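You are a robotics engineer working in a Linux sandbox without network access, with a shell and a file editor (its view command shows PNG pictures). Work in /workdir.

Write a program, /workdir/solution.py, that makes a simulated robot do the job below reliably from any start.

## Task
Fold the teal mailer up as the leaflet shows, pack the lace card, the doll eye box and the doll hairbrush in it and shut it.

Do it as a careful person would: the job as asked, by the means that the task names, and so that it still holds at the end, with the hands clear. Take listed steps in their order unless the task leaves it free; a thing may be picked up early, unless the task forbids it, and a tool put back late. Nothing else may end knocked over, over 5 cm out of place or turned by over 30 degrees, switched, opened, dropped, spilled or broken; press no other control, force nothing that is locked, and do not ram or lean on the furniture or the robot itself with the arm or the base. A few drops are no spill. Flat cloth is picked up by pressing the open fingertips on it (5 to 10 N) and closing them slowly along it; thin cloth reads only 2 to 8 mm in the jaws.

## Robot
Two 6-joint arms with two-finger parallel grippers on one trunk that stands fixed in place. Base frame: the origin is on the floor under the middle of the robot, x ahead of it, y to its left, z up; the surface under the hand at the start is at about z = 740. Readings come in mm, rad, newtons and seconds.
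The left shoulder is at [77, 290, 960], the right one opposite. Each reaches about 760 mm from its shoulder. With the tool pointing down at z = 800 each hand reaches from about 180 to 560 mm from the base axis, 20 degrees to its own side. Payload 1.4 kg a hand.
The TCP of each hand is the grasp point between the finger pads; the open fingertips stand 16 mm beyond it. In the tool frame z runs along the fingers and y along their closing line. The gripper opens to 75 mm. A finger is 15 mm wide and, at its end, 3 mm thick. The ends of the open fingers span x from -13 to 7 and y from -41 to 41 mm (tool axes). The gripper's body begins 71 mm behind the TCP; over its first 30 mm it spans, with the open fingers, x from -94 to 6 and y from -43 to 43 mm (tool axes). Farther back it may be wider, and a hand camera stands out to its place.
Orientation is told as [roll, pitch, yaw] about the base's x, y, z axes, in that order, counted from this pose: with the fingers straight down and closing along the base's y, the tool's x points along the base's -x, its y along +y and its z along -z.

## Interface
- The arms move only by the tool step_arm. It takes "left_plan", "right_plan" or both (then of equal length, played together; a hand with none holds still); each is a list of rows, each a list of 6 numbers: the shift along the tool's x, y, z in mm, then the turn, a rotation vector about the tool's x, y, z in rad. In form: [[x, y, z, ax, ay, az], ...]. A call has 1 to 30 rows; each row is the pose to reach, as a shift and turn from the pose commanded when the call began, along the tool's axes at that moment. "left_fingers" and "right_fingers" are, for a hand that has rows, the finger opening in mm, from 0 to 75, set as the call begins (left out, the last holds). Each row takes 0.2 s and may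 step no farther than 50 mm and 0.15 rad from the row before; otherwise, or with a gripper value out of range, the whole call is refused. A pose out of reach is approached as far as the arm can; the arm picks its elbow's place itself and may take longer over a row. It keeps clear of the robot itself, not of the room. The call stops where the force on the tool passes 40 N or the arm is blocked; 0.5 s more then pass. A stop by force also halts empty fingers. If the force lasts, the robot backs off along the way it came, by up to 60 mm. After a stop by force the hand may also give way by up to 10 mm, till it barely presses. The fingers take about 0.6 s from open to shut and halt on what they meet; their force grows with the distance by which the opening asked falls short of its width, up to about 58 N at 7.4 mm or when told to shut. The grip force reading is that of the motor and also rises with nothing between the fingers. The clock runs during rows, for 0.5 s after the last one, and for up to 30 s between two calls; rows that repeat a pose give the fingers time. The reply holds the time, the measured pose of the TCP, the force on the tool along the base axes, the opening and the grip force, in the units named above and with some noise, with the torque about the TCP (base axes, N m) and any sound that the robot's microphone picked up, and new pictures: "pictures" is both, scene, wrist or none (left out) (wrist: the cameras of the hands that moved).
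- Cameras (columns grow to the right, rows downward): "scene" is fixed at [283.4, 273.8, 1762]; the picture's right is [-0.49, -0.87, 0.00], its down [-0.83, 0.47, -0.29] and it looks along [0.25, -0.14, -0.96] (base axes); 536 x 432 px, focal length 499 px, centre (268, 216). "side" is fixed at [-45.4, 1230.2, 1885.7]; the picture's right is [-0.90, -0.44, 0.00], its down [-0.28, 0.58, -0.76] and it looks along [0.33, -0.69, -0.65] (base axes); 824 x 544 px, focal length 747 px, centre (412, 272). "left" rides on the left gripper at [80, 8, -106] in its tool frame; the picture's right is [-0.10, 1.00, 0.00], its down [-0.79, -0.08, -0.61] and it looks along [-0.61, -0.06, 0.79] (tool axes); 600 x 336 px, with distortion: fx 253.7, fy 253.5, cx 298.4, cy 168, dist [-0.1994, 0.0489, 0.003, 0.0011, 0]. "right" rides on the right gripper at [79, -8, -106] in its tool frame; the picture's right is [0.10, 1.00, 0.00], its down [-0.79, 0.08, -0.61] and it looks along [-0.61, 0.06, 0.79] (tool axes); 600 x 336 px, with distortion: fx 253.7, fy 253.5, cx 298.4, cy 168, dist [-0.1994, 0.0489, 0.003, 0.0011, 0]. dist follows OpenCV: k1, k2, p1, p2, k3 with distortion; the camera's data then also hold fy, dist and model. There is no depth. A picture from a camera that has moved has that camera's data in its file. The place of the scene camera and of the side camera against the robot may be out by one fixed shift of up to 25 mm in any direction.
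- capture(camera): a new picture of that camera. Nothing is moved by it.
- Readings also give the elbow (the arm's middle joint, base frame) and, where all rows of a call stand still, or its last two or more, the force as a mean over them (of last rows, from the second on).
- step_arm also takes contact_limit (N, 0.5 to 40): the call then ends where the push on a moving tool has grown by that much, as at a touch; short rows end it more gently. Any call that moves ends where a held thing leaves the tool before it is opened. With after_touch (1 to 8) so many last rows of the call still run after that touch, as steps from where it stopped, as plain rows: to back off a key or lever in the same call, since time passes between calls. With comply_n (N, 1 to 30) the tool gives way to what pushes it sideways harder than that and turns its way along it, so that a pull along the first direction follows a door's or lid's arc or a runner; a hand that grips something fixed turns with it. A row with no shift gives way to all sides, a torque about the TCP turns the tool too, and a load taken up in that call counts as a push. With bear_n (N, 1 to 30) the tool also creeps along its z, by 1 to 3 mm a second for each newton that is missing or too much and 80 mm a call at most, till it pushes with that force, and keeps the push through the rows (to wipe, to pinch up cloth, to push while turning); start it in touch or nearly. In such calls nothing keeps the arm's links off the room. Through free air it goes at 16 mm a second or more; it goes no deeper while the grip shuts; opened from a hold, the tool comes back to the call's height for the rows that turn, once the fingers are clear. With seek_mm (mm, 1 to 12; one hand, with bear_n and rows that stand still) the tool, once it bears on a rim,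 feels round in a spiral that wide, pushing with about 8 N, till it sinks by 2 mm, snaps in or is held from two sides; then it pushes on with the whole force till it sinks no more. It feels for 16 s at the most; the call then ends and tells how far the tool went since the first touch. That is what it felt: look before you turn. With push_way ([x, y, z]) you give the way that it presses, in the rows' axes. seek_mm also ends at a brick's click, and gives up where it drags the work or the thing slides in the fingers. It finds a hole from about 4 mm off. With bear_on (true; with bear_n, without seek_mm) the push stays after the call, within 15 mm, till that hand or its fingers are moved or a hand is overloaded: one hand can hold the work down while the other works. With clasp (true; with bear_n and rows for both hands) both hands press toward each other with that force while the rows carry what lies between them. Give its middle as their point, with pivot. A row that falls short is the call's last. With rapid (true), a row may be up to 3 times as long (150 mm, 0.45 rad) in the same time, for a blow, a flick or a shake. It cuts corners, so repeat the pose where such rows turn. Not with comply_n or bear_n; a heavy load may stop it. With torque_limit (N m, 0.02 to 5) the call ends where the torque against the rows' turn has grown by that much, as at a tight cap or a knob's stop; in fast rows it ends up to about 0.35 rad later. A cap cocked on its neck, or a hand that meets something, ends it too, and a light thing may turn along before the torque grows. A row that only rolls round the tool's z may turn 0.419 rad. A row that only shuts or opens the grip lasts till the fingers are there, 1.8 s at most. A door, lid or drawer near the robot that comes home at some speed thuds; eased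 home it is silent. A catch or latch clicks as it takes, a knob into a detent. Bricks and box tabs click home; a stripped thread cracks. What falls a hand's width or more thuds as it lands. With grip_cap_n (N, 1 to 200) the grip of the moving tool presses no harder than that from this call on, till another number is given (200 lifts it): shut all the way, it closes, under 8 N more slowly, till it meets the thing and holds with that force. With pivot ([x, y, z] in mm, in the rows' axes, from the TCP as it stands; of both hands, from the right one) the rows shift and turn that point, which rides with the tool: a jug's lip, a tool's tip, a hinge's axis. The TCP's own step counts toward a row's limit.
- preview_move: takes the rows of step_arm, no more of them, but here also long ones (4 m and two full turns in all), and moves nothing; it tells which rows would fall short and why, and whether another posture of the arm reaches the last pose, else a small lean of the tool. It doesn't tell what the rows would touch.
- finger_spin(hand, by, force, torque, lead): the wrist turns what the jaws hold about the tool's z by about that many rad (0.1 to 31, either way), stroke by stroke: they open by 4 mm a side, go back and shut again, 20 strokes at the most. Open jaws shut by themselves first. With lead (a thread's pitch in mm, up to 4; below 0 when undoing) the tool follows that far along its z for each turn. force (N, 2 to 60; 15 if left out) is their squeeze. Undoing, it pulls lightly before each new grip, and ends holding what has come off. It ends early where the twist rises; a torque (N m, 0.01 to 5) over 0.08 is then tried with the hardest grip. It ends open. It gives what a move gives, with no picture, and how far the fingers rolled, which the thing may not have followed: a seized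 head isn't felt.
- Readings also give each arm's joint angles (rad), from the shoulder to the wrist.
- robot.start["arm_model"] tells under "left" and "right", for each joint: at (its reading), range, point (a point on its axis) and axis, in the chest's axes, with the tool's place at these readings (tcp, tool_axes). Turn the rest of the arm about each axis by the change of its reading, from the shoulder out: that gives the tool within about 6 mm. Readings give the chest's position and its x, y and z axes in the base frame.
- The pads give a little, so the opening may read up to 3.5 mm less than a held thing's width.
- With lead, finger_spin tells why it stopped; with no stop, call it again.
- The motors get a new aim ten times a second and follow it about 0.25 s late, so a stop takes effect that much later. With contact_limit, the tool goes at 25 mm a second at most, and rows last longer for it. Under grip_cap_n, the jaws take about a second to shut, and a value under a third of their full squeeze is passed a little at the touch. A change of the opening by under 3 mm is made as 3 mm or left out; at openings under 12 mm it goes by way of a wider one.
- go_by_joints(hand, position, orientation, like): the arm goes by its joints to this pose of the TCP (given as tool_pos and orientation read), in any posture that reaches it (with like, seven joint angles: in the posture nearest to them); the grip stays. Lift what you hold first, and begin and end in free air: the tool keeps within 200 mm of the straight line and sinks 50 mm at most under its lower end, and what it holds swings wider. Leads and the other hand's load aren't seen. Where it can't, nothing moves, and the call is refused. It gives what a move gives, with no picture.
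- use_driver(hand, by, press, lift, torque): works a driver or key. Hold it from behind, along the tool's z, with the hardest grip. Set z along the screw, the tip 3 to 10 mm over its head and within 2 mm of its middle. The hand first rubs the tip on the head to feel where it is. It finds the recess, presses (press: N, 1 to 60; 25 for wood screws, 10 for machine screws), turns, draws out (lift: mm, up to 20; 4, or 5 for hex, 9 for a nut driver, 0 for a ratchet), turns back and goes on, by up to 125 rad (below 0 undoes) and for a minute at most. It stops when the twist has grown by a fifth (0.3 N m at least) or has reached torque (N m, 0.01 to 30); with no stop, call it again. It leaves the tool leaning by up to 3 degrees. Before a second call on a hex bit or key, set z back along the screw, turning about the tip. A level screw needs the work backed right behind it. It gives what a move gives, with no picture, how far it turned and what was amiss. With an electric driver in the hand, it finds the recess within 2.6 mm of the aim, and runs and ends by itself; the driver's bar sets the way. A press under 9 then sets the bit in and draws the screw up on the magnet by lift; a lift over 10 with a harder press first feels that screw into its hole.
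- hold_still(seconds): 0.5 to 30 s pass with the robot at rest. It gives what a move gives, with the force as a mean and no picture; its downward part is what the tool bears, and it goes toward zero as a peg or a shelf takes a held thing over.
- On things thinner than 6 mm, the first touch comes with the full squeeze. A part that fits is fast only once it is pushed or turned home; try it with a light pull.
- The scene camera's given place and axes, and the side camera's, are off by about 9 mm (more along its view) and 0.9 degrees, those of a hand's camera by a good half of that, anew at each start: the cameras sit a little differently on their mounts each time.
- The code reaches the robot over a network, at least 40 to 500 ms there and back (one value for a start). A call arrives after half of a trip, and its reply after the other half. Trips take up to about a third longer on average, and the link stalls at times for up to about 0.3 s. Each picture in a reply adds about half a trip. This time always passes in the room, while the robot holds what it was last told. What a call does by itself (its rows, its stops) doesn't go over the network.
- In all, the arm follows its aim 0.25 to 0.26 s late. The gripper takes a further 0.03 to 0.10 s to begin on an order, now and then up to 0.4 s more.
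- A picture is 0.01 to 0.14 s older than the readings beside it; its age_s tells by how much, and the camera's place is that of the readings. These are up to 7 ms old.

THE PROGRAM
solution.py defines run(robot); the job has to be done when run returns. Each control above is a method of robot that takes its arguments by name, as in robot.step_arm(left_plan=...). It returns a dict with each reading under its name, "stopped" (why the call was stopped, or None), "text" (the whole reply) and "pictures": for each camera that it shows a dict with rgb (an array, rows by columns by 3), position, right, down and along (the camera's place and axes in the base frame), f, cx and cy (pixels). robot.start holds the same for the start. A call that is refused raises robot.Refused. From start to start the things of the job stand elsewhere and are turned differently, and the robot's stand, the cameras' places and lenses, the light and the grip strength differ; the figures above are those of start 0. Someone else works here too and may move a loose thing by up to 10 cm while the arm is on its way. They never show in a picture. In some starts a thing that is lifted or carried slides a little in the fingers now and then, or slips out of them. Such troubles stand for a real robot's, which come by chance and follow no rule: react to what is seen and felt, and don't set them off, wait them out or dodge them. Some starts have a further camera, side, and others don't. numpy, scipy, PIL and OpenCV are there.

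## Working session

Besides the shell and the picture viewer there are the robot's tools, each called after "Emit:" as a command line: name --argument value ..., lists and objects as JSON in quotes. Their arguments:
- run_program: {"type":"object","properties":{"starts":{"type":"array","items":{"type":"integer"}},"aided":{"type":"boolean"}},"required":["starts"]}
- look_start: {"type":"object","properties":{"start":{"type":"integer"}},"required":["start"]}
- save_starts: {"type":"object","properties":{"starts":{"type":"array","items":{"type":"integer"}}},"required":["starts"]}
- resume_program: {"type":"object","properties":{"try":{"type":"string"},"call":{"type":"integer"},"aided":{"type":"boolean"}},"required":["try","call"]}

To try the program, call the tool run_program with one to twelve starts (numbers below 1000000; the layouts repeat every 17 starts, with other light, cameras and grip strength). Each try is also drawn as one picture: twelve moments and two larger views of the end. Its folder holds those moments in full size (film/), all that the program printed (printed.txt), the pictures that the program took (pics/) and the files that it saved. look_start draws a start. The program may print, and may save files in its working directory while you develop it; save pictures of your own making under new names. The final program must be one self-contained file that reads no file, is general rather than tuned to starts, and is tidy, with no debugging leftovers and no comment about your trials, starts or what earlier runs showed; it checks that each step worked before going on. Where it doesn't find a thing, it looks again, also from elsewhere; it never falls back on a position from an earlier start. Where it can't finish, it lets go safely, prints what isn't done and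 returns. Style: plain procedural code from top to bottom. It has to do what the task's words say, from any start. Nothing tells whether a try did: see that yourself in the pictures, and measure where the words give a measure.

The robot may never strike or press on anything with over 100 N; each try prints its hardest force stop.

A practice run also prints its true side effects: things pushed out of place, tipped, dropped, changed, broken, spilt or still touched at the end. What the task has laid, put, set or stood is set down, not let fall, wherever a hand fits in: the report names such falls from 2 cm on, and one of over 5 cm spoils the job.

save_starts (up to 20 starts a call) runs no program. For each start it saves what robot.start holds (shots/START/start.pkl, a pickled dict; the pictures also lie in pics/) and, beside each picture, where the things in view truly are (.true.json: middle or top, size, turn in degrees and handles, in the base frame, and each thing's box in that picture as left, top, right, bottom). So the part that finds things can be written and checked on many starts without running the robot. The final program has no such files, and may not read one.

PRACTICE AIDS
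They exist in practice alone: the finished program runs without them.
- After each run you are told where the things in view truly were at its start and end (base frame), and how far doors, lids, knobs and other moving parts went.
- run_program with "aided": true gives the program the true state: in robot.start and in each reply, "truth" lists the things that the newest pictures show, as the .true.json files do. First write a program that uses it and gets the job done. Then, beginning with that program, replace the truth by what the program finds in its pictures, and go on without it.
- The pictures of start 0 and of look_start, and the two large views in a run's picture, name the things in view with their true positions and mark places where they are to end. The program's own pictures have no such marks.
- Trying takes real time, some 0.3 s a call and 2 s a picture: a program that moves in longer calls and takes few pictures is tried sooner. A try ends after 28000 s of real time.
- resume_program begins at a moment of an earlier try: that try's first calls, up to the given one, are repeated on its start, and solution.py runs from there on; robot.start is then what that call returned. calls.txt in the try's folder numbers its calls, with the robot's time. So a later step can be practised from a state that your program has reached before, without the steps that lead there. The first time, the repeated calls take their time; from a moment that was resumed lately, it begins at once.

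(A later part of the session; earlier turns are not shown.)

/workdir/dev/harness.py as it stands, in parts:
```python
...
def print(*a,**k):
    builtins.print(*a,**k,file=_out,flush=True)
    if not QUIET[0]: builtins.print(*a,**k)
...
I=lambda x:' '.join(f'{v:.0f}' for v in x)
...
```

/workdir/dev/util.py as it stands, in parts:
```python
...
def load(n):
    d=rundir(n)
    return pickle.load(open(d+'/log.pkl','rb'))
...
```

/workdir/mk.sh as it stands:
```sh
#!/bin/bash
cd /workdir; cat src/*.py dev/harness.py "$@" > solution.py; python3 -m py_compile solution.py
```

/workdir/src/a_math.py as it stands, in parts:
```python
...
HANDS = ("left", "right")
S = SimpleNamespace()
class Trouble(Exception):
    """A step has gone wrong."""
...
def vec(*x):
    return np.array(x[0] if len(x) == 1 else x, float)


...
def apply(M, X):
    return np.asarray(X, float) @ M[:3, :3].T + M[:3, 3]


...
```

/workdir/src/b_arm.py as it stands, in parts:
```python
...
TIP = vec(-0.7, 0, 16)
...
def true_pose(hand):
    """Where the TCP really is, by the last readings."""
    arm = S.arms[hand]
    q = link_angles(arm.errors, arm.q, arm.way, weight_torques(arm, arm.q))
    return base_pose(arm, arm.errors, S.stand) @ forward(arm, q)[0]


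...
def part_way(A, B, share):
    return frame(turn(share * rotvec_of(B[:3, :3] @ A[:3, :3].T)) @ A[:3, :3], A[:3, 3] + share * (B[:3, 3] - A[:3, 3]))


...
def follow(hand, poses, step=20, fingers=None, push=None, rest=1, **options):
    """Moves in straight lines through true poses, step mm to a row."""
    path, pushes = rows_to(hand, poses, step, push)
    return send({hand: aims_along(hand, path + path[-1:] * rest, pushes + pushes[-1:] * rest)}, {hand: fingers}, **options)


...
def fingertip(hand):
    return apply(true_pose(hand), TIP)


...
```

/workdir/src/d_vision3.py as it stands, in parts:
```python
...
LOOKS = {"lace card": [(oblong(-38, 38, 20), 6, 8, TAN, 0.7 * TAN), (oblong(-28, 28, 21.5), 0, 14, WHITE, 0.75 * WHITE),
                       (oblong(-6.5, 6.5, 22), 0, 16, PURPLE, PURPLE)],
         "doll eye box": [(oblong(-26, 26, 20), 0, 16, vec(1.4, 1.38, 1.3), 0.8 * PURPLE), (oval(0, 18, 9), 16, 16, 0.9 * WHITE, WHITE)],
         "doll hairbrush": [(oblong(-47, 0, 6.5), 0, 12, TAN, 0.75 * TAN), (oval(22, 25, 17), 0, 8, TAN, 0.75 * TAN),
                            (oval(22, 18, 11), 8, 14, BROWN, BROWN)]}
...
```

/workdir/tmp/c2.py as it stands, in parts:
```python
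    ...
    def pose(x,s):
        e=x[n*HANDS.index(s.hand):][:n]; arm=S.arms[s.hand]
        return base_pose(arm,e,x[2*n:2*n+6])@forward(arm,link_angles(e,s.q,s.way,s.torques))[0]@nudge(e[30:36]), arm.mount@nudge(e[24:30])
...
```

Emit:
resume_program --try "runs/105_start141" --call 483 --aided true

```text
start 141: the program ran to its end; ended at 1150 s after 173 calls; force stops 0; side effects: none; picture: runs/106_start141/film.png
truly, at the start (base frame, mm): teal mailer middle [386.0, 19.0, 741.0], turned -92.0 degrees; lace card middle [515.0, -240.0, 748.0], turned 31.0 degrees; teal mailer inside top [390.0, 19.0, 743.0], turned -92.0 degrees; doll eye box middle [673.0, -175.0, 748.0], turned -64.0 degrees; doll hairbrush middle [595.0, -211.0, 748.0], turned -94.0 degrees; teal mailer front wall middle [288.0, 23.0, 741.0], turned to 0.0 degrees (shut 90.0, open 0.0); teal mailer right inner wall middle [378.0, -195.0, 741.0], turned to 0.0 degrees (shut 90.0, open 0.0); teal mailer right wall top middle [379.0, -156.0, 741.0], turned to 0.0 degrees (shut 90.0, open 0.0); teal mailer left front ear middle [293.0, 145.0, 741.0], turned to -0.0 degrees (shut 90.0, open 0.0); pinned hair strip middle [335.0, -358.0, 756.0], turned 180.0 degrees; teal mailer right outer wall middle [381.0, -116.0, 741.0], turned to -0.0 degrees (shut 90.0, open 0.0); teal mailer right front ear middle [285.0, -100.0, 741.0], turned to -0.0 degrees (shut 90.0, open 0.0); pinned hair strip middle [391.0, -358.0, 756.0], turned -180.0 degrees; teal mailer left outer wall middle [391.0, 154.0, 741.0], turned to 0.0 degrees (shut 90.0, open 0.0); pinned hair strip middle [447.0, -358.0, 756.0], turned -180.0 degrees; teal mailer left wall top middle [392.0, 194.0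, 741.0], turned to 0.0 degrees (shut 90.0, open 0.0)
truly, at the end (base frame, mm): teal mailer middle [401.0, 113.0, 741.0], turned -92.0 degrees; lace card middle [515.0, -240.0, 748.0], turned 31.0 degrees; teal mailer inside top [405.0, 113.0, 743.0], turned -92.0 degrees; doll eye box middle [673.0, -175.0, 748.0], turned -64.0 degrees; doll hairbrush middle [595.0, -211.0, 748.0], turned -94.0 degrees; teal mailer left wall top middle [404.0, 209.0, 815.0], turned to 82.3 degrees (shut 90.0, open 0.0); teal mailer left lid wing middle [461.0, 223.0, 875.0], turned to 23.3 degrees (shut 90.0, open 0.0); teal mailer left inner wall middle [404.0, 205.0, 779.0], turned to 97.1 degrees (shut 90.0, open 0.0); teal mailer left outer wall middle [405.0, 212.0, 778.0], turned to 89.7 degrees (shut 90.0, open 0.0); teal mailer left front ear middle [370.0, 210.0, 777.0], turned to 89.6 degrees (shut 90.0, open 0.0); teal mailer left back ear middle [439.0, 207.0, 778.0], turned to 89.5 degrees (shut 90.0, open 0.0); teal mailer lid middle [468.0, 111.0, 874.0], turned to -0.9 degrees (shut 90.0, open 0.0); teal mailer front wall middle [339.0, 116.0, 778.0], turned to 89.8 degrees (shut 90.0, open 0.0); teal mailer back wall middle [463.0, 111.0, 778.0], turned to 88.1 degrees (shut 90.0, open 0.0); teal mailer right lid wing middle [463.0, -3.0, 874.0], turned to 0.0 degrees (shut 90.0, open 0.0); teal mailer tuck flap middle [473.0, 111.0, 967.0], turned to -0.6 degrees (shut 90.0, open 0.0)
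truly, parts that move: teal mailer front wall turns from 90 (shut) to 0 (open) degrees: 0 at the start, 0 to 140.5 on the way, 89.8 at the end; teal mailer right inner wall turns from 90 (shut) to 0 (open) degrees: 0 at the start, 0 to 44.6 on the way, 16.3 at the end; teal mailer right wall top turns from 90 (shut) to 0 (open) degrees: 0 at the start, -1.7 to 2.6 on the way, -0 at the end; teal mailer left front ear turns from 90 (shut) to 0 (open) degrees: -0 at the start, -10.3 to 171.4 on the way, 89.6 at the end; teal mailer right outer wall turns from 90 (shut) to 0 (open) degrees: -0 at the start, -0.1 to 2.2 on the way, 0.2 at the end; teal mailer right front ear turns from 90 (shut) to 0 (open) degrees: -0 at the start, -10.3 to 168.3 on the way, 88 at the end; teal mailer left outer wall turns from 90 (shut) to 0 (open) degrees: 0 at the start, -3.9 to 90.3 on the way, 89.7 at the end; teal mailer left wall top turns from 90 (shut) to 0 (open) degrees: 0 at the start, -0.6 to 90.9 on the way, 82.3 at the end
0.1 F 3 -1 -0 z 42.1
   grip 591 top 90.10 inner 90.30 w 9.0 g 38.9 F -2 2 0 z 42.5
   push 592 top 90.00 inner 90.30 w 9.0 g 38.9 F 4 -0 0 z 41.9
   unpush 593 top 90.00 inner 90.30 w 9.0 g 38.8 F -3 0 0 z 42.2
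   release 594 top 88.90 inner 90.50 w 40.0 g 0.0 F 1 -1 1 z 41.2
   up 595 top 88.90 inner 90.50 w 40.0 g 0.0 F 1 -0 -2 z 103.7
   15A open 601 top 88.90 inner 90.50 w 40.0 g 0.2 F 0 0 2 z 41.5
   grip 602 top 88.90 inner 90.50 w 13.0 g 0.0 F -2 0 1 z 39.2
   push 603 top 88.80 inner 91.60 w 9.0 g 27.0 F 5 -2 2 z 39.6
   unpush 604 top 88.70 inner 91.70 w 9.0 g 26.9 F 1 -0 -2 z 41.1
   release 605 top 87.60 inner 91.80 w 40.0 g 0.1 F -0 -0 -2 z 42.9
   up 606 top 87.60 inner 91.80 w 40.0 g 0.1 F -1 -0 -2 z 103.8
   40C open 612 top 87.60 inner 91.80 w 40.0 g 0.1 F -1 0 2 z 42.9
   grip 613 top 87.50 inner 92.90 w 9.0 g 39.2 F 2 -2 3 z 40.9
   push 614 top 87.50 inner 92.90 w 9.0 g 39.3 F -0 -2 1 z 40.8
   release 615 top 86.40 inner 93.00 w 40.0 g 0.1 F 1 0 0 z 36.4
   up 616 top 86.40 inner 93.00 w 40.0 g 0.1 F 0 -1 -3 z 103.9
   15C open 620 top 86.40 inner 93.00 w 40.0 g 0.0 F 2 -1 0 z 42.5
   grip 621 top 86.40 inner 94.00 w 9.0 g 26.9 F 3 -0 1 z 40.7
   push 622 top 86.40 inner 94.00 w 9.0 g 27.2 F -5 2 4 z 40.3
   release 623 top 85.30 inner 94.10 w 40.0 g 0.0 F 2 0 -0 z 37.0
   up 624 top 85.30 inner 94.10 w 40.0 g 0.0 F 1 -0 -1 z 103.0
   25C open 630 top 85.30 inner 94.10 w 40.0 g 0.0 F -2 -1 2 z 40.2
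   grip 631 top 85.20 inner 95.10 w 9.0 g 31.4 F 1 -1 -0 z 44.0
   push 632 top 85.20 inner 95.10 w 9.0 g 30.5 F -2 1 9 z 43.9
   release 633 top 84.10 inner 95.30 w 40.0 g 0.0 F -1 0 2 z 33.6
   up 634 top 84.10 inner 95.30 w 40.0 g 0.0 F 1 0 -2 z 103.4
   40D open 640 top 84.10 inner 95.30 w 40.0 g 0.1 F -0 -1 -2 z 40.1
   grip 641 top 84.20 inner 96.20 w 9.0 g 35.9 F 1 -0 -0 z 45.6
   push 642 top 84.20 inner 96.20 w 9.0 g 35.9 F 1 -1 10 z 45.0
   ease 643 top 84.20 inner 96.20 w 9.0 g 36.0 F 1 -1 9 z 45.0
   release 644 top 83.10 inner 96.30 w 40.0 g 0.0 F 1 0 1 z 31.3
   up 645 top 83.10 inner 96.30 w 40.0 g 0.0 F 0 -1 -2 z 102.5
   40A open 651 top 83.10 inner 96.30 w 40.0 g 0.0 F -0 0 3 z 42.3
   grip 652 top 83.40 inner 97.00 w 8.6 g 38.2 F 2 0 0 z 39.6
   push 653 top 83.40 inner 97.00 w 8.6 g 38.3 F -5 2 4 z 39.1
   unpush 654 top 83.30 inner 97.00 w 8.6 g 38.9 F 0 -1 -2 z 40.2
   release 655 top 82.30 inner 97.10 w 40.0 g 0.1 F 2 -2 -2 z 42.4
   up 656 top 82.30 inner 97.10 w 40.0 g 0.1 F 0 -1 -4 z 103.1
real 162 cpu 7 sim 1149.7
```

```bash
cd /workdir && cat src/f_hand.py; cat src/d_vision3.py
```

```text
# ---------------------------------------------------------------- keeping clear

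def make_hand_balls():
    """Balls that fill the hand (tool frame): middle, radius and the sign with which each follows the opening."""
    balls = []
    for z, back, thick in ((14, -7.5, 3.3), (6, -10, 4), (-4, -17, 5), (-15, -27, 7), (-28, -39, 11), (-44, -55, 19), (-62, -90, 20)):
        for x in np.linspace(back + thick / 2, 8 - thick / 2, 2 + int((8 - back) / max(thick, 9))):
            balls += [(x, s * thick / 2, z, thick / 2, s) for s in (-1, 1)]
    balls += [(x, y, -86, 16, 0) for x in np.linspace(-80, -8, 4) for y in np.linspace(-31, 31, 4)]
    balls += [(-44, 0, z, 32, 0) for z in (-115, -140, -166)] + [(-82, 0, -112, 16, 0)]
    balls += [(x, 0, z, 8, 0) for x, z in ((0, -120), (20, -119), (40, -118), (60, -117))] + [(88, 0, -113, 22, 0)]
    return vec(balls)


HAND_BALLS = make_hand_balls()
THING_BALL = 10.0
PLATFORM = (vec(-300, -430, 815), vec(150, 430, 892), 0)


def make_panel_sides():
    """For each panel, the lines (normal, distance) around it."""
    sides = np.zeros((len(PANELS), 8, 3))
    for number, panel in enumerate(PANELS.values()):
        hull = cv2.convexHull(panel.outline.astype(np.float32))[:, 0].astype(float)
        normals = unit(np.roll(hull, -1, 0) - hull)[:, ::-1] * (1, -1)
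        sides[number] = np.c_[normals, (normals * hull).sum(1)][np.arange(8) % len(hull)]
    return sides


PANEL_SIDES = make_panel_sides()


def arm_balls(hand, q, opening):
    """The middles and radii of balls that fill a hand and its arm at these motor angles."""
    arm = S.arms[hand]
    M, axes, points = forward(arm, link_angles(arm.errors, q, 0, weight_torques(arm, q)))
    middles = apply(M, np.vstack([HAND_BALLS[:, :3] + np.outer(HAND_BALLS[:, 4], (0, opening / 2, 0)), arm.load]))
    along = unit(points[3] - points[2])
    over = np.cross(along, axes[2])
    bend = points[2] + 60 * (0.97 * over + 0.24 * along) * np.sign(np.dot(over, points[2] - points[1]) + 1e-9)
    links = [(points[4] + 25 * SIDES[hand] * axes[4], 38), (points[3], 38), ((points[3] + points[4]) / 2, 36), (points[2], 50)]
    links += [(bend + t * (points[3] - bend), 36) for t in np.linspace(0, 0.8, 5)]
    links += [(points[1] + t * (points[2] - points[1]), 45) for t in (0.3, 0.55, 0.8)]
    middles = np.vstack([middles, [p for p, _ in links]])
    return apply(base_pose(arm, arm.errors, S.stand), middles), np.r_[HAND_BALLS[:, 3], [THING_BALL] * len(arm.load), [r for _, r in links]]


def panel_gaps(poses, middles, radii):
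    """The gap between each panel and each ball."""
    local = np.einsum("pji,pnj->pni", poses[:, :3, :3], middles - poses[:, None, :3, 3])
    beside = (np.einsum("pki,pni->pnk", PANEL_SIDES[..., :2], local[..., :2]) - PANEL_SIDES[:, None, :, 2]).max(2)
    return np.hypot(np.maximum(beside, 0), np.maximum(abs(local[..., 2] - CARD / 2) - CARD / 2, 0)) - radii


def box_gaps(box, middles, radii):
    """The gap between each ball and a box (low corner, high corner, thickness of a rounded skin)."""
    return np.linalg.norm(middles - np.clip(middles, box[0], box[1]), axis=1) - box[2] - radii


def guarded_balls(hand, aim):
    """Balls along an arm's commanded pose, as large as the robot keeps clear of its other arm."""
    M, _, points = forward(S.arms[hand], aim)
    middles = np.vstack([np.linspace(points[2], points[3], 7), np.linspace(points[3], points[4], 3)[1:],
                         np.linspace(points[5], apply(M, [-44, 0, -70]), 3)])
    return middles, np.r_[[66] * 7, [48] * 5]


def balls_gap(a, b):
    return (cdist(a[0], b[0]) - a[1][:, None] - b[1]).min()


def other(hand):
    return HANDS[1 - HANDS.index(hand)]


def thing_balls(name, place):
    """The middles of balls that fill a thing where it lies."""
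    half = vec(SIZES[name]) / 2 - THING_BALL + 1
    return apply(on_table(*place), [(u, v, 8) for u in np.linspace(-half[0], half[0], 5) for v in (-half[1], half[1])])


def things_gap(middles, radii, but=None):
    gaps = [(cdist(thing_balls(name, place), middles) - radii).min() for name, place in S.things.items() if name != but]
    return min(gaps, default=np.inf) - THING_BALL


def surroundings(hand, target=None):
    """A function that tells how much room a hand and its arm have at given motor angles and opening.

    With a thing as their target, the fingers may touch that and the table.
    """
    poses, mate = vec(list(panel_poses(S.mailer).values())), S.arms[other(hand)]
    mate_balls, mate_guard = arm_balls(other(hand), mate.q, mate.opening), guarded_balls(other(hand), mate.aim)
    first = (HAND_BALLS[:, 2] > -35).sum() if target else 0

    def room(q, opening):
        middles, radii = arm_balls(hand, q, opening)
        gaps = [(middles[:, 2] - TABLE - radii)[first:].min(), panel_gaps(poses, middles, radii).min(), things_gap(middles, radii, target),
                balls_gap((middles, radii), mate_balls) - 10, balls_gap(guarded_balls(hand, q), mate_guard) + 10,
                box_gaps(PLATFORM, middles[:-3], radii[:-3]).min() - 21]
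        return min(gaps + [box_gaps(box, middles, radii).min() for box in S.obstacles])
    return room


def joint_line(a, b):
    count = int(np.ceil(max(abs(b - a) / vec(0.07, 0.07, 0.08, 0.12, 0.12, 0.14)))) + 1
    return list(np.linspace(a, b, count + 1)[1:])


def posture(hand, pose):
    """The motor angles for a true pose, or None where it is out of reach."""
    arm = S.arms[hand]
    wrist = apply(pose, [-44, 0, -166]) - arm.points[0]
    if np.hypot(*wrist[:2]) > 610:
        return None
    heading = arm.axes[0, 2] * np.arctan2(wrist[1], wrist[0])
    for seed in (arm.q, *[vec(heading, 0.5, 1.6, 0.6, 1.57, roll) for roll in (0, 1.5, -1.5)]):
        q, miss = motor_angles(hand, pose, seed)
        if miss < 1:
            return q
    return None


def find_way(hand, ends, opening, margin):
    """Motor angles on a way between two ends (motor angles, pose) that keeps a margin from everything, or None."""
    room, random, stops = surroundings(hand), np.random.default_rng(S.caution), [q for q, _ in ends]
    slack = [(q, room(q, opening)) for q in stops]

    def link(a, b):
        clear = all(room(q, opening) > min([margin] + [gap - 2 + margin * abs(q - e).max() for e, gap in slack]) for q in joint_line(a, b))
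        return clear * (1e-3 + np.linalg.norm(b - a))

    links = vec([[0, link(*stops)], [0, 0]])
    for attempt in range(70):
        lengths, previous = dijkstra(links, directed=False, indices=0, return_predecessors=True)
        if np.isfinite(lengths[1]):
            aims, at = [], 1
            while at:
                aims, at = joint_line(stops[previous[at]], stops[at]) + aims, previous[at]
            return aims
        q, pose = ends[attempt % 2]
        stop = motor_angles(hand, raised(pose, random.normal(0, 40, 3) + (UP - pose[:3, 2]) * random.uniform(0, 120)), q)[0]
        if attempt % 5 == 4:
            stop = stop + (motor_angles(hand, PARKED[hand], stops[0])[0] - stop) * random.uniform(0.3, 1, 6)
        stop = np.clip(stop, *(S.arms[hand].usable + (0.15, -0.15)).T)
        if room(stop, opening) > margin:
            links = np.pad(links, (0, 1))
            for i in {0, 1, *np.argsort([np.linalg.norm(s - stop) for s in stops])[:6].tolist()}:
                links[i, -1] = link(stops[i], stop)
            stops.append(stop)
    return None


def travel(hand, pose, fingers=None):
    """Takes a hand through free air to a true pose, by a detour where the direct way is too tight.

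    The other hand makes way if it is idle. Fingers open or close only half way there, so that they catch nothing they have just left.
    """
    arm, end = S.arms[hand], posture(hand, pose)
    if end is None:
        raise out_of_reach(hand, pose)
    mate = other(hand)
    guard = guarded_balls(mate, S.arms[mate].aim)
    in_way = min(balls_gap(guarded_balls(hand, q), guard) for q in np.linspace(arm.q, end, 6)[1:]) < 35 + S.caution
    if in_way and fingertip(mate)[2] > TABLE + 200 and not len(S.arms[mate].load) and pose is not PARKED[hand]:
        travel(mate, PARKED[mate])
    for margin in sorted({22 + S.caution, 22, 15, 9}, reverse=True):
        aims = find_way(hand, [(arm.q, true_pose(hand)), (end, pose)], max(fingers or 0, arm.opening), margin)
        if aims:
            aims += [end + np.sign(end - ([arm.q] + aims)[-2]) * (FRICTION + arm.errors[12:18])] * 2
            arm.goal, arm.push, arm.extra = pose, np.zeros(3), np.zeros(3)
            if fingers is not None and abs(fingers - arm.opening) > 10 and fingertip(hand)[2] < TABLE + 200:
                send({hand: aims[:len(aims) // 2]})
                aims = aims[len(aims) // 2:]
            return send({hand: aims}, {hand: fingers})
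    raise Trouble(f"the {hand} hand finds no free way to {pose[:3, 3].round()}")


# ---------------------------------------------------------------- placing the fingertips

def attitude(pointing, camera_side):
    """The tool's axes for fingers that point one way, with the hand's camera (tool x) toward another."""
    z = unit(pointing)
    x = unit(camera_side - z * np.dot(camera_side, z))
    return vec([x, np.cross(z, x), z]).T


def leaning(way, degrees):
    """Pointing down, and by so many degrees along a level way."""
    return unit(way) * np.sin(np.radians(degrees)) - UP * np.cos(np.radians(degrees))


def tip_at(R, point, tip=TIP):
    return frame(R, vec(point) - R @ tip)
# ---------------------------------------------------------------- finding the things and the furniture

def oblong(first, last, half):
    return vec([(first, -half), (last, -half), (last, half), (first, half)])


def oval(middle, long, short):
    angles = np.linspace(0, 2 * np.pi, 16, endpoint=False)
    return np.c_[middle + long * np.cos(angles), short * np.sin(angles)]


# Each thing's parts: outline, bottom, top, and the colours of top and sides relative to the table's.
TAN, WHITE, PURPLE, BROWN = vec(1.25, 1, 0.68), vec(1.3, 1.3, 1.27), vec(0.38, 0.3, 0.52), vec(0.6, 0.46, 0.32)
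LOOKS = {"lace card": [(oblong(-38, 38, 20), 6, 8, TAN, 0.7 * TAN), (oblong(-28, 28, 21.5), 0, 14, WHITE, 0.75 * WHITE),
                       (oblong(-6.5, 6.5, 22), 0, 16, PURPLE, PURPLE)],
         "doll eye box": [(oblong(-26, 26, 20), 0, 16, vec(1.4, 1.38, 1.3), 0.8 * PURPLE), (oval(0, 18, 9), 16, 16, 0.9 * WHITE, WHITE)],
         "doll hairbrush": [(oblong(-47, 0, 6.5), 0, 12, TAN, 0.75 * TAN), (oval(22, 25, 17), 0, 8, TAN, 0.75 * TAN),
                            (oval(22, 18, 11), 8, 14, BROWN, BROWN)]}
SIZES = {"lace card": (76, 44), "doll eye box": (52, 40), "doll hairbrush": (94, 34)}
THING_MIDDLE, SURE = TABLE + 8, 0.55


def contrast(ratios):
    """Colours relative to the table's, as logarithms in which hue counts for more than brightness."""
    logs = np.log(ratios)
    level = logs.mean(-1, keepdims=True)
    return np.clip(level, -0.7, 0.3) + 2.5 * (logs - level)


def contrast_map(view, corner, size, pitch):
    """The contrast to the table on the plane through the things' middles; 0 where that is hidden, teal or furniture."""
    rgb, clear = [from_above(view, image, corner, size, THING_MIDDLE, pitch)
                  for image in (view.picture["rgb"] + np.float32(4), view.free * (view.tint < 0.22))]
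    x, y = np.meshgrid(*[corner[i] + np.arange(0, size[i], pitch) - S.station[i] for i in (0, 1)], indexing="ij")
    clear = (clear > 0.9) & (x > TABLE_EDGE + 3) & (x < 285) & ((y > np.where(x > 185, 68, 30)) | ((abs(x - 85) < 90) & (abs(y + 145) < 105)))
    if clear.sum() < 50:
        return 0 * rgb
    rough = contrast(np.maximum(rgb, 4) / np.median(rgb[clear], axis=0))
    bare = (clear & (abs(rough).max(2) < 0.2)).astype(np.float32)[..., None]
    table, weight = [cv2.blur(image, (int(90 / pitch),) * 2) for image in (rough * bare, bare)]
    return ((rough - table / (weight[..., None] + 0.05)) * clear[..., None]).astype(np.float32)


def thing_picture(name, yaw, parallax, pitch, blur):
    """How a thing should look in a contrast map, and the patch of the map by which that is judged."""
    half = int((58 + 9 * abs(parallax).max()) / pitch)
    image = np.zeros((2 * half + 1, 2 * half + 1, 3), np.float32)
    for z in range(0, 17, 2):
        for outline, bottom, top, top_colour, side_colour in LOOKS[name]:
            if bottom <= z <= top:
                cells = (outline @ turn([0, 0, yaw])[:2, :2].T + (z - 8) * parallax) / pitch + half
                colour = contrast(top_colour if z == top else side_colour).tolist()
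                cv2.fillPoly(image, [np.round(16 * cells[:, ::-1]).astype(np.int32)], colour, shift=4)
    patch = cv2.dilate(image.any(2).astype(np.float32), cv2.getStructuringElement(cv2.MORPH_ELLIPSE, (1 + 2 * int(7 / pitch),) * 2))
    return cv2.GaussianBlur(image, (0, 0), blur / pitch), patch


def match_thing(view, name, middle, reach, yaws, pitch, taken):
    """How well (up to 1) a thing fits a view near a point, but not at taken ones, and at which place (x, y, yaw)."""
    sight = vec(*middle[:2], THING_MIDDLE) - view.camera[:3, 3]
    parallax, blur = np.clip(sight[:2] / -sight[2], -3, 3), np.linalg.norm(sight) / view.picture["f"]
    corner = vec(middle[:2]) - reach - 62 - 9 * abs(parallax).max()
    seen = contrast_map(view, corner, 2 * (middle[:2] - corner), pitch)
    for place in taken:
        cv2.circle(seen, ((place[:2] - corner)[::-1] / pitch).astype(int).tolist(), int(38 / pitch), (0, 0, 0), -1)
    best = -1, None
    for yaw in yaws:
        image, patch = thing_picture(name, yaw, parallax, pitch, blur)
        energy = cv2.matchTemplate((seen ** 2).sum(2), patch, cv2.TM_CCORR) + (image ** 2).sum()
        _, fit, _, (column, row) = cv2.minMaxLoc(2 * cv2.matchTemplate(seen, image, cv2.TM_CCORR) / energy)
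        if fit > best[0]:
            best = fit, vec(*(corner + pitch * (vec(row, column) + len(image) // 2)), yaw)
    return best


def best_match(view, name, middle, reach, taken=()):
    yaws = np.radians(np.arange(0, 360 if name == "doll hairbrush" else 180, 15))
    place = match_thing(view, name, middle, reach, yaws, 2.5, taken)[1]
    return match_thing(view, name, place, 8, place[2] + np.radians(np.arange(-12, 13, 2)), 1.0, taken)


def locate_thing(view, name, middle, reach):
    """The best fit of a thing, and its place, where none of the other things fits better."""
    taken = []
    for _ in LOOKS:
        fit, place = best_match(view, name, middle, reach, taken)
        if fit < SURE or all(best_match(view, rival, place, 8, taken)[0] < fit for rival in LOOKS if rival != name):
            return fit, place
        taken.append(place)
    return 0, place


# The table's front edge and the other work (boxes with a rounded skin), counted from the middle of the nearer row of red hair strips.
TABLE_EDGE = -225
FURNITURE = [((-174, -38, 0), (174, 33, 27), 0), ((-80, -142, 87), (-80, -142, 87), 73), ((-205, -190, 0), (-20, -95, 70), 0),
             ((178, -360, 0), (330, 70, 130), 0), ((212, -360, 0), (330, 70, 280), 0), ((272, 232, 0), (400, 663, 280), 0),
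             ((-174, -326, 0), (174, -250, 27), 0)]


def locate_station(views):
    """The middle of the row of red strips that has no other to its left, and how well it was seen."""
    corner, size, pitch, red, seen = vec(100, -700), (750, 1000), 3.0, 0, 0.01
    for view in views:
        rgb = view.picture["rgb"].astype(np.float32)
        red += from_above(view, (rgb[..., 0] > 1.7 * rgb[..., 1] + 5) * view.free, corner, size, TABLE + 18, pitch)
        seen += from_above(view, view.free, corner, size, TABLE + 18, pitch)
    row = np.zeros((141, 121), np.float32)
    for x in np.arange(-140, 141, 56):
        for y, weight in ((0, 1), (288, -1)):
            cv2.ellipse(row, (12 + round(y / pitch), 70 + round(x / pitch)), (8, 5), 0, 0, 360, weight, -1)
    _, fit, _, (column, line) = cv2.minMaxLoc(cv2.matchTemplate(red / seen, cv2.GaussianBlur(row, (0, 0), 2), cv2.TM_CCORR))
    return corner + pitch * vec(line + 70, column + 12), fit / (row > 0).sum()
```

```bash
cd /workdir && cat > dev/inj.py <<'E'
_travel=travel
def travel(hand,pose,fingers=None):
    who=traceback.extract_stack(limit=2)[0].name
    if hand=='right' and len(S.arms[hand].load) and who=='put_in' and DROPS.get(S.taken[0]):
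        share=DROPS[S.taken[0]].pop(0); p=part_way(true_pose(hand),pose,share); p[2,3]=max(p[2,3],pose[2,3]-40*(share<.3))
        _travel(hand,p); follow(hand,[p],fingers=75,rest=4); follow(hand,[p],fingers=0,rest=4)
        t=TRUTH.get(S.taken[0],{}); print('  DROP',NCALL[0],S.taken[0],share,'from',I(fingertip(hand)),'->',t.get('centre'),t.get('yaw'),t.get('tilt'),t.get('n'))
        raise Trouble('injected: the thing left the tool')
    return _travel(hand,pose,fingers)
_pack=pack
def pack(name):
    try: _pack(name)
    finally: print('  PACKED',name,name in S.packed,[(k[-4:],I(TRUTH[k]['centre']),TRUTH[k].get('yaw'),TRUTH[k].get('tilt')) for k in LOOKS if k in TRUTH],'box',I(TRUTH['teal mailer']['centre']))
E
cat > dev/x.py <<'E'
RESUME=('105_start141',686); QUIET[0]=False
DROPS={'lace card':[.15,1.0],'doll eye box':[.45,.7],'doll hairbrush':[.3,.85]}
E
cat dev/inj.py >> dev/x.py; ./mk.sh dev/x.py
```

```text
(no output)
```

Emit:
resume_program --try "runs/105_start141" --call 686 --aided true

```text
start 141: the program ran to its end; ended at 1751 s after 228 calls; force stops 0; side effects: order lace was dropped, not set down; lace card was let fall 10 cm into its place; picture: runs/107_start141/film.png
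truly, at the start (base frame, mm): teal mailer middle [386.0, 19.0, 741.0], turned -92.0 degrees; lace card middle [515.0, -240.0, 748.0], turned 31.0 degrees; teal mailer inside top [390.0, 19.0, 743.0], turned -92.0 degrees; doll eye box middle [673.0, -175.0, 748.0], turned -64.0 degrees; doll hairbrush middle [595.0, -211.0, 748.0], turned -94.0 degrees; teal mailer front wall middle [288.0, 23.0, 741.0], turned to 0.0 degrees (shut 90.0, open 0.0); teal mailer right inner wall middle [378.0, -195.0, 741.0], turned to 0.0 degrees (shut 90.0, open 0.0); teal mailer right wall top middle [379.0, -156.0, 741.0], turned to 0.0 degrees (shut 90.0, open 0.0); teal mailer left front ear middle [293.0, 145.0, 741.0], turned to -0.0 degrees (shut 90.0, open 0.0); pinned hair strip middle [335.0, -358.0, 756.0], turned 180.0 degrees; teal mailer right outer wall middle [381.0, -116.0, 741.0], turned to -0.0 degrees (shut 90.0, open 0.0); teal mailer right front ear middle [285.0, -100.0, 741.0], turned to -0.0 degrees (shut 90.0, open 0.0); pinned hair strip middle [391.0, -358.0, 756.0], turned -180.0 degrees; teal mailer left outer wall middle [391.0, 154.0, 741.0], turned to 0.0 degrees (shut 90.0, open 0.0); pinned hair strip middle [447.0, -358.0, 756.0], turned -180.0 degrees; teal mailer left wall top middle [392.0, 194.0, 741.0], turned to 0.0 degrees (shut 90.0, open 0.0)
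truly, at the end (base frame, mm): teal mailer middle [313.0, 39.0, 741.0], turned -96.0 degrees; lace card middle [324.0, 88.0, 751.0], turned -6.0 degrees; teal mailer inside top [317.0, 38.0, 743.0], turned -96.0 degrees; doll eye box middle [673.0, -175.0, 748.0], turned -64.0 degrees; doll hairbrush middle [595.0, -211.0, 748.0], turned -94.0 degrees; teal mailer right lid wing middle [363.0, -81.0, 875.0], turned to 0.0 degrees (shut 90.0, open 0.0); teal mailer left lid wing middle [375.0, 146.0, 875.0], turned to 21.9 degrees (shut 90.0, open 0.0); teal mailer right wall top middle [303.0, -56.0, 815.0], turned to 86.4 degrees (shut 90.0, open 0.0); teal mailer tuck flap middle [374.0, 33.0, 967.0], turned to -0.5 degrees (shut 90.0, open 0.0); teal mailer left wall top middle [322.0, 133.0, 815.0], turned to 83.4 degrees (shut 90.0, open 0.0); teal mailer lid middle [374.0, 33.0, 874.0], turned to 0.6 degrees (shut 90.0, open 0.0); teal mailer right outer wall middle [303.0, -59.0, 778.0], turned to 89.6 degrees (shut 90.0, open 0.0); teal mailer right front ear middle [269.0, -53.0, 777.0], turned to 89.5 degrees (shut 90.0, open 0.0); teal mailer right inner wall middle [304.0, -52.0, 779.0], turned to 93.0 degrees (shut 90.0, open 0.0); teal mailer left front ear middle [288.0, 137.0, 777.0], turned to 89.6 degrees (shut 90.0, open 0.0); teal mailer left outer wall middle [322.0, 137.0, 778.0], turned to 89.7 degrees (shut 90.0, open 0.0)
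truly, parts that move: teal mailer front wall turns from 90 (shut) to 0 (open) degrees: 0 at the start, 0 to 89.4 on the way, 89.1 at the end; teal mailer right inner wall turns from 90 (shut) to 0 (open) degrees: 0 at the start, 0 to 136.6 on the way, 93 at the end; teal mailer right wall top turns from 90 (shut) to 0 (open) degrees: 0 at the start, 0 to 91.1 on the way, 86.4 at the end; teal mailer left front ear turns from 90 (shut) to 0 (open) degrees: -0 at the start, -0 to 90.5 on the way, 89.6 at the end; teal mailer right outer wall turns from 90 (shut) to 0 (open) degrees: -0 at the start, -0 to 90.4 on the way, 89.6 at the end; teal mailer right front ear turns from 90 (shut) to 0 (open) degrees: -0 at the start, -0 to 119.5 on the way, 89.5 at the end; teal mailer left outer wall turns from 90 (shut) to 0 (open) degrees: 0 at the start, 0 to 90.3 on the way, 89.7 at the end; teal mailer left wall top turns from 90 (shut) to 0 (open) degrees: 0 at the start, 0 to 86.5 on the way, 83.4 at the end
 72 0) off -4 4 0 s96 Ltop=92/84 Linner=90/96 Rtop=97/89 ck 743
  find card:r57(-5 6 -1) card:s47(-4 2 1)
  find card:r47(265 -218 16) card:r36(89 -12 -21) card:r66(-3 8 2)
  sure 762 14 153
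  at 762 ['approach', 'rake', 'press_down', 'make_sure'] Backing off: the mailer is not where it was
pack t1445 (372 6 1) off -4 4 1 s97 Ltop=92/84 Linner=90/96 Rtop=97/89 ck 772
  find card:r62(-6 6 0) card:s59(-4 2 0)
slide_box t1484 (386 70 -0) off -4 4 -0 s96 Ltop=92/84 Rtop=98/88 ck 797
  find card:r46(267 -243 14) card:r38(90 -38 -19) card:r64(-3 6 -2)
  sure 814 7 99
  at 814 ['approach', 'rake', 'press_down', 'make_sure'] Backing off: the mailer is not where it was
pack t1561 (374 22 5) off -3 4 0 s96 LBear=84/90 Ltop=92/84 Linner=90/96 Rtop=98/88 ck 823
  find card:r55(-5 5 2) card:s62(-3 3 0)
slide_box t1600 (384 72 0) off -4 4 0 s96 Ltop=92/83 Linner=90/96 RBear=84/90 Rtop=99/86 Rinner=87/93 ck 848
  find card:r47(320 -264 24) card:r38(142 -57 -9) card:r59(-4 7 0)
  at 864 ['approach', 'rake'] Backing off: there is no way to get at the lace card
pack t1676 (308 42 -5) off -5 3 -0 s13,97 Ltop=92/83 RFear=84/90 Rtop=99/86 Rinner=87/93 ck 872
  find card:r35(-5 7 0) card:s61(-5 2 -1)
  REACH 875 right  an: row 4 (row 4: the arm would meet the robot's body; short by 6.0 mm and 0.0 rad)
  at 875 ['slide_box', 'hold_side', 'grip_side', 'follow', 'send'] Backing off: the right arm was held back
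pack t1702 (308 42 -5) off -5 3 1 s97 Ltop=92/83 RFear=84/90 RBear=84/90 Rtop=100/86 Rinner=86/93 ck 886
  find card:r59(-4 7 -2) card:s39(330 -227 -58)
  REACH 889 right  an: row 4 (row 4: the arm would meet the robot's body; short by 7.0 mm and 0.0 rad)
  at 889 ['slide_box', 'hold_side', 'grip_side', 'follow', 'send'] Backing off: the right arm was held back
pack t1725 (308 42 -5) off -5 3 1 s97 Ltop=92/83 RFear=84/90 RBear=84/90 Rtop=100/86 Rinner=86/93 ck 900
  find card:r59(-4 6 -2) card:s39(330 -227 -58)
  REACH 903 right  an: row 4 (row 4: the arm would meet the robot's body; short by 6.0 mm and 0.0 rad)
  at 903 ['slide_box', 'hold_side', 'grip_side', 'follow', 'send'] Backing off: the right arm was held back
pack t1749 (308 42 -5) off -5 3 1 s96 Ltop=93/83 RFear=84/90 RBear=84/90 Rtop=101/86 Rinner=86/93 ck 914
  find card:r57(-3 7 -2) card:s39(330 -227 -58)
  PACKED lace card False [('card', '324 88 751', -6.0, 0), (' box', '673 -175 748', -64.0, 0), ('rush', '595 -211 748', -94.0, 0)] box 313 39 741
TROUBLE the lace card is not packed
real 315 cpu 103 sim 1751.3
```

```bash
cd /workdir && cut -c1-220 runs/107_start141/out.txt | head -24; ls runs/107_start141/pics | head -40
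```

```text
  pick[696] c0.0 p29 t0 w44 card:r69(-1 5 1)
  DROP 699 lace card 0.15 from 489 -182 807 -> [491.0, -189.0, 748.0] 27.0 0 699
  at 699 ['put_in', 'travel'] Backing off: injected: the thing left the tool
pack t1260 (384 72 0) off -4 4 0 s96 front=90 back=90 LFear=88/90 LBear=85 Lwing=22/22 Louter=91/90 Ltop=92/84 Linner=90/96 RFear=85/90 RBear=85 Router=91/90 Rtop=97/89 Rinner=89 ck 709
  find card:r33(-131 150 63) card:s40(163 50 89) card:r82(-3 5 -1)
  pick[723] c0.0 p29 t0 w44 card:r70(-2 6 -1)
  DROP 727 lace card 1.0 from 394 118 850 -> [391.0, 111.0, 751.0] 1.0 0 727
  at 727 ['put_in', 'travel'] Backing off: injected: the thing left the tool
pack t1344 (384 72 0) off -4 4 0 s96 Ltop=92/84 Linner=90/96 Rtop=97/89 ck 743
  find card:r57(-5 6 -1) card:s47(-4 2 1)
  find card:r47(265 -218 16) card:r36(89 -12 -21) card:r66(-3 8 2)
  sure 762 14 153
  at 762 ['approach', 'rake', 'press_down', 'make_sure'] Backing off: the mailer is not where it was
pack t1445 (372 6 1) off -4 4 1 s97 Ltop=92/84 Linner=90/96 Rtop=97/89 ck 772
  find card:r62(-6 6 0) card:s59(-4 2 0)
slide_box t1484 (386 70 -0) off -4 4 -0 s96 Ltop=92/84 Rtop=98/88 ck 797
  find card:r46(267 -243 14) card:r38(90 -38 -19) card:r64(-3 6 -2)
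  sure 814 7 99
  at 814 ['approach', 'rake', 'press_down', 'make_sure'] Backing off: the mailer is not where it was
pack t1561 (374 22 5) off -3 4 0 s96 LBear=84/90 Ltop=92/84 Linner=90/96 Rtop=98/88 ck 823
  find card:r55(-5 5 2) card:s62(-3 3 0)
slide_box t1600 (384 72 0) off -4 4 0 s96 Ltop=92/83 Linner=90/96 RBear=84/90 Rtop=99/86 Rinner=87/93 ck 848
  find card:r47(320 -264 24) card:r38(142 -57 -9) card:r59(-4 7 0)
  at 864 ['approach', 'rake'] Backing off: there is no way to get at the lace card
751_right.json
751_right.png
769_left.json
769_left.png
770_right.json
770_right.png
771_scene.json
771_scene.png
776_right.json
776_right.png
778_right.json
778_right.png
804_left.json
804_left.png
805_right.json
805_right.png
806_scene.json
806_scene.png
810_right.json
810_right.png
818_right.json
818_right.png
821_right.json
821_right.png
824_right.json
824_right.png
827_right.json
827_right.png
834_left.json
834_left.png
835_right.json
835_right.png
836_scene.json
836_scene.png
839_right.json
839_right.png
859_left.json
859_left.png
860_right.json
860_right.png
```

```bash
cd /workdir && cat > tmp/st6.py <<'E'
import sys; sys.path.insert(0,'dev')
from off import *
for d in sorted(glob.glob(f'runs/{sys.argv[1]}_start*')):
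    L=pickle.load(open(d+'/log.pkl','rb')); last={}; out=[]
    for e in L['log']:
        for t in e['r'].get('truth',[]):
            k=t['name']
            if k in('teal mailer','lace card','doll eye box','doll hairbrush'):
                c=vec(t['centre']); 
                if k in last and np.linalg.norm(c-last[k][0])>12:
                    near=min(np.linalg.norm(apply(x['true'][h],TIP)-last[k][0]) if k!='teal mailer' else apply(x['true'][h],TIP)[2]-740 for x in L['log'][last[k][1]-1:e['n']] for h in HANDS)
                    if near>(50 if k!='teal mailer' else 25) and not (k!='teal mailer' and last[k][0][2]>749) and not(k=='teal mailer' and near<62 and e['n']>550): out.append(f"{k[-6:]}@{last[k][1]}-{e['n']} {last[k][0][:2]}->{c[:2]} near{near:.0f}")
                last[k]=(c,e['n'])
    print(d[5:],out)
E
python3 tmp/st6.py '10[0245]'
```

```text
100_start1 []
100_start10 []
100_start11 []
100_start15 []
100_start16 ['mailer@291-292 [291.  62.]->[273.  67.] near58', 'mailer@472-473 [370. 114.]->[319.  86.] near35']
100_start2 ['mailer@343-344 [356.  95.]->[335.  90.] near40', 'rbrush@344-345 [ 276. -126.]->[ 281. -143.] near240', 'mailer@716-717 [395. 112.]->[389.  98.] near87']
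100_start6 []
102_start102 []
102_start105 []
102_start106 []
102_start109 []
102_start113 []
102_start118 ['mailer@578-579 [392. 114.]->[387. 102.] near88']
104_start120 ['mailer@650-651 [347. 125.]->[333. 210.] near96', 'mailer@651-652 [333. 210.]->[326. 257.] near162', 'mailer@660-661 [326. 253.]->[294. 239.] near226', 'mailer@666-667 [287. 231.]->[297. 351.] near232']
104_start121 []
104_start124 []
104_start125 ['mailer@612-613 [390. 134.]->[326. 222.] near91', 'mailer@613-614 [326. 222.]->[296. 319.] near155', 'mailer@622-623 [297. 321.]->[261. 317.] near227', 'mailer@628-629 [261. 317.]->[222. 401.] near229']
104_start127 []
104_start128 ['mailer@566-567 [401. 112.]->[392.  95.] near88', 'rbrush@896-897 [ 662. -129.]->[ 638. -129.] near51', 'rbrush@897-898 [ 638. -129.]->[ 628. -132.] near60']
104_start131 []
104_start132 []
104_start133 ['mailer@639-640 [358. 159.]->[346. 135.] near66', 'mailer@640-641 [346. 135.]->[358. 126.] near87', 'mailer@641-642 [358. 126.]->[334. 218.] near99', 'mailer@642-643 [334. 218.]->[300. 327.] near162', 'mailer@651-652 [299. 326.]->[249. 354.] near229', 'mailer@657-658 [249. 354.]->[239. 360.] near229']
104_start134 ['mailer@594-595 [362. 121.]->[338. 217.] near101', 'mailer@595-596 [338. 217.]->[344. 271.] near165', 'mailer@598-599 [343. 268.]->[333. 312.] near202', 'mailer@599-600 [333. 312.]->[317. 322.] near228', 'mailer@600-601 [317. 322.]->[290. 328.] near228', 'mailer@604-605 [290. 328.]->[221. 421.] near229', 'mailer@610-611 [220. 422.]->[247. 369.] near231']
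105_start120 []
105_start125 []
105_start133 []
105_start134 []
105_start136 []
105_start137 []
105_start138 []
105_start139 []
105_start140 []
105_start141 []
```

```bash
cd /workdir && sed -i "s/near>(50 if k!='teal mailer' else 25)/near>(22 if k!='teal mailer' else 12)/; s/np.linalg.norm(c-last\[k\]\[0\])>12/np.linalg.norm(c-last[k][0])>22/" tmp/st6.py && python3 tmp/st6.py '10[025]' | cut -c1-400
```

```text
100_start1 ['rbrush@790-791 [ 501. -344.]->[ 451. -330.] near43']
100_start10 []
100_start11 []
100_start15 []
100_start16 ['mailer@472-473 [370. 114.]->[319.  86.] near35']
100_start2 ['rbrush@377-378 [ 281. -149.]->[ 283. -147.] near28']
100_start6 ['rbrush@760-761 [ 514. -159.]->[ 552. -110.] near47']
102_start102 ['rbrush@794-795 [ 508. -120.]->[ 496. -126.] near25']
102_start105 ['rbrush@793-794 [641. -59.]->[628. -63.] near36']
102_start106 []
102_start109 ['rbrush@181-182 [555. -68.]->[549. -72.] near23']
102_start113 []
102_start118 ['e card@811-812 [ 321. -270.]->[ 324. -206.] near44', 'rbrush@877-878 [ 541. -215.]->[ 525. -218.] near24']
105_start120 []
105_start125 []
105_start133 []
105_start134 []
105_start136 ['e card@715-716 [ 371. -123.]->[ 467. -122.] near44', 'rbrush@840-841 [ 472. -134.]->[ 462. -138.] near23']
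105_start137 []
105_start138 []
105_start139 []
105_start140 []
105_start141 ['rbrush@779-780 [ 593. -211.]->[ 579. -212.] near22']
```

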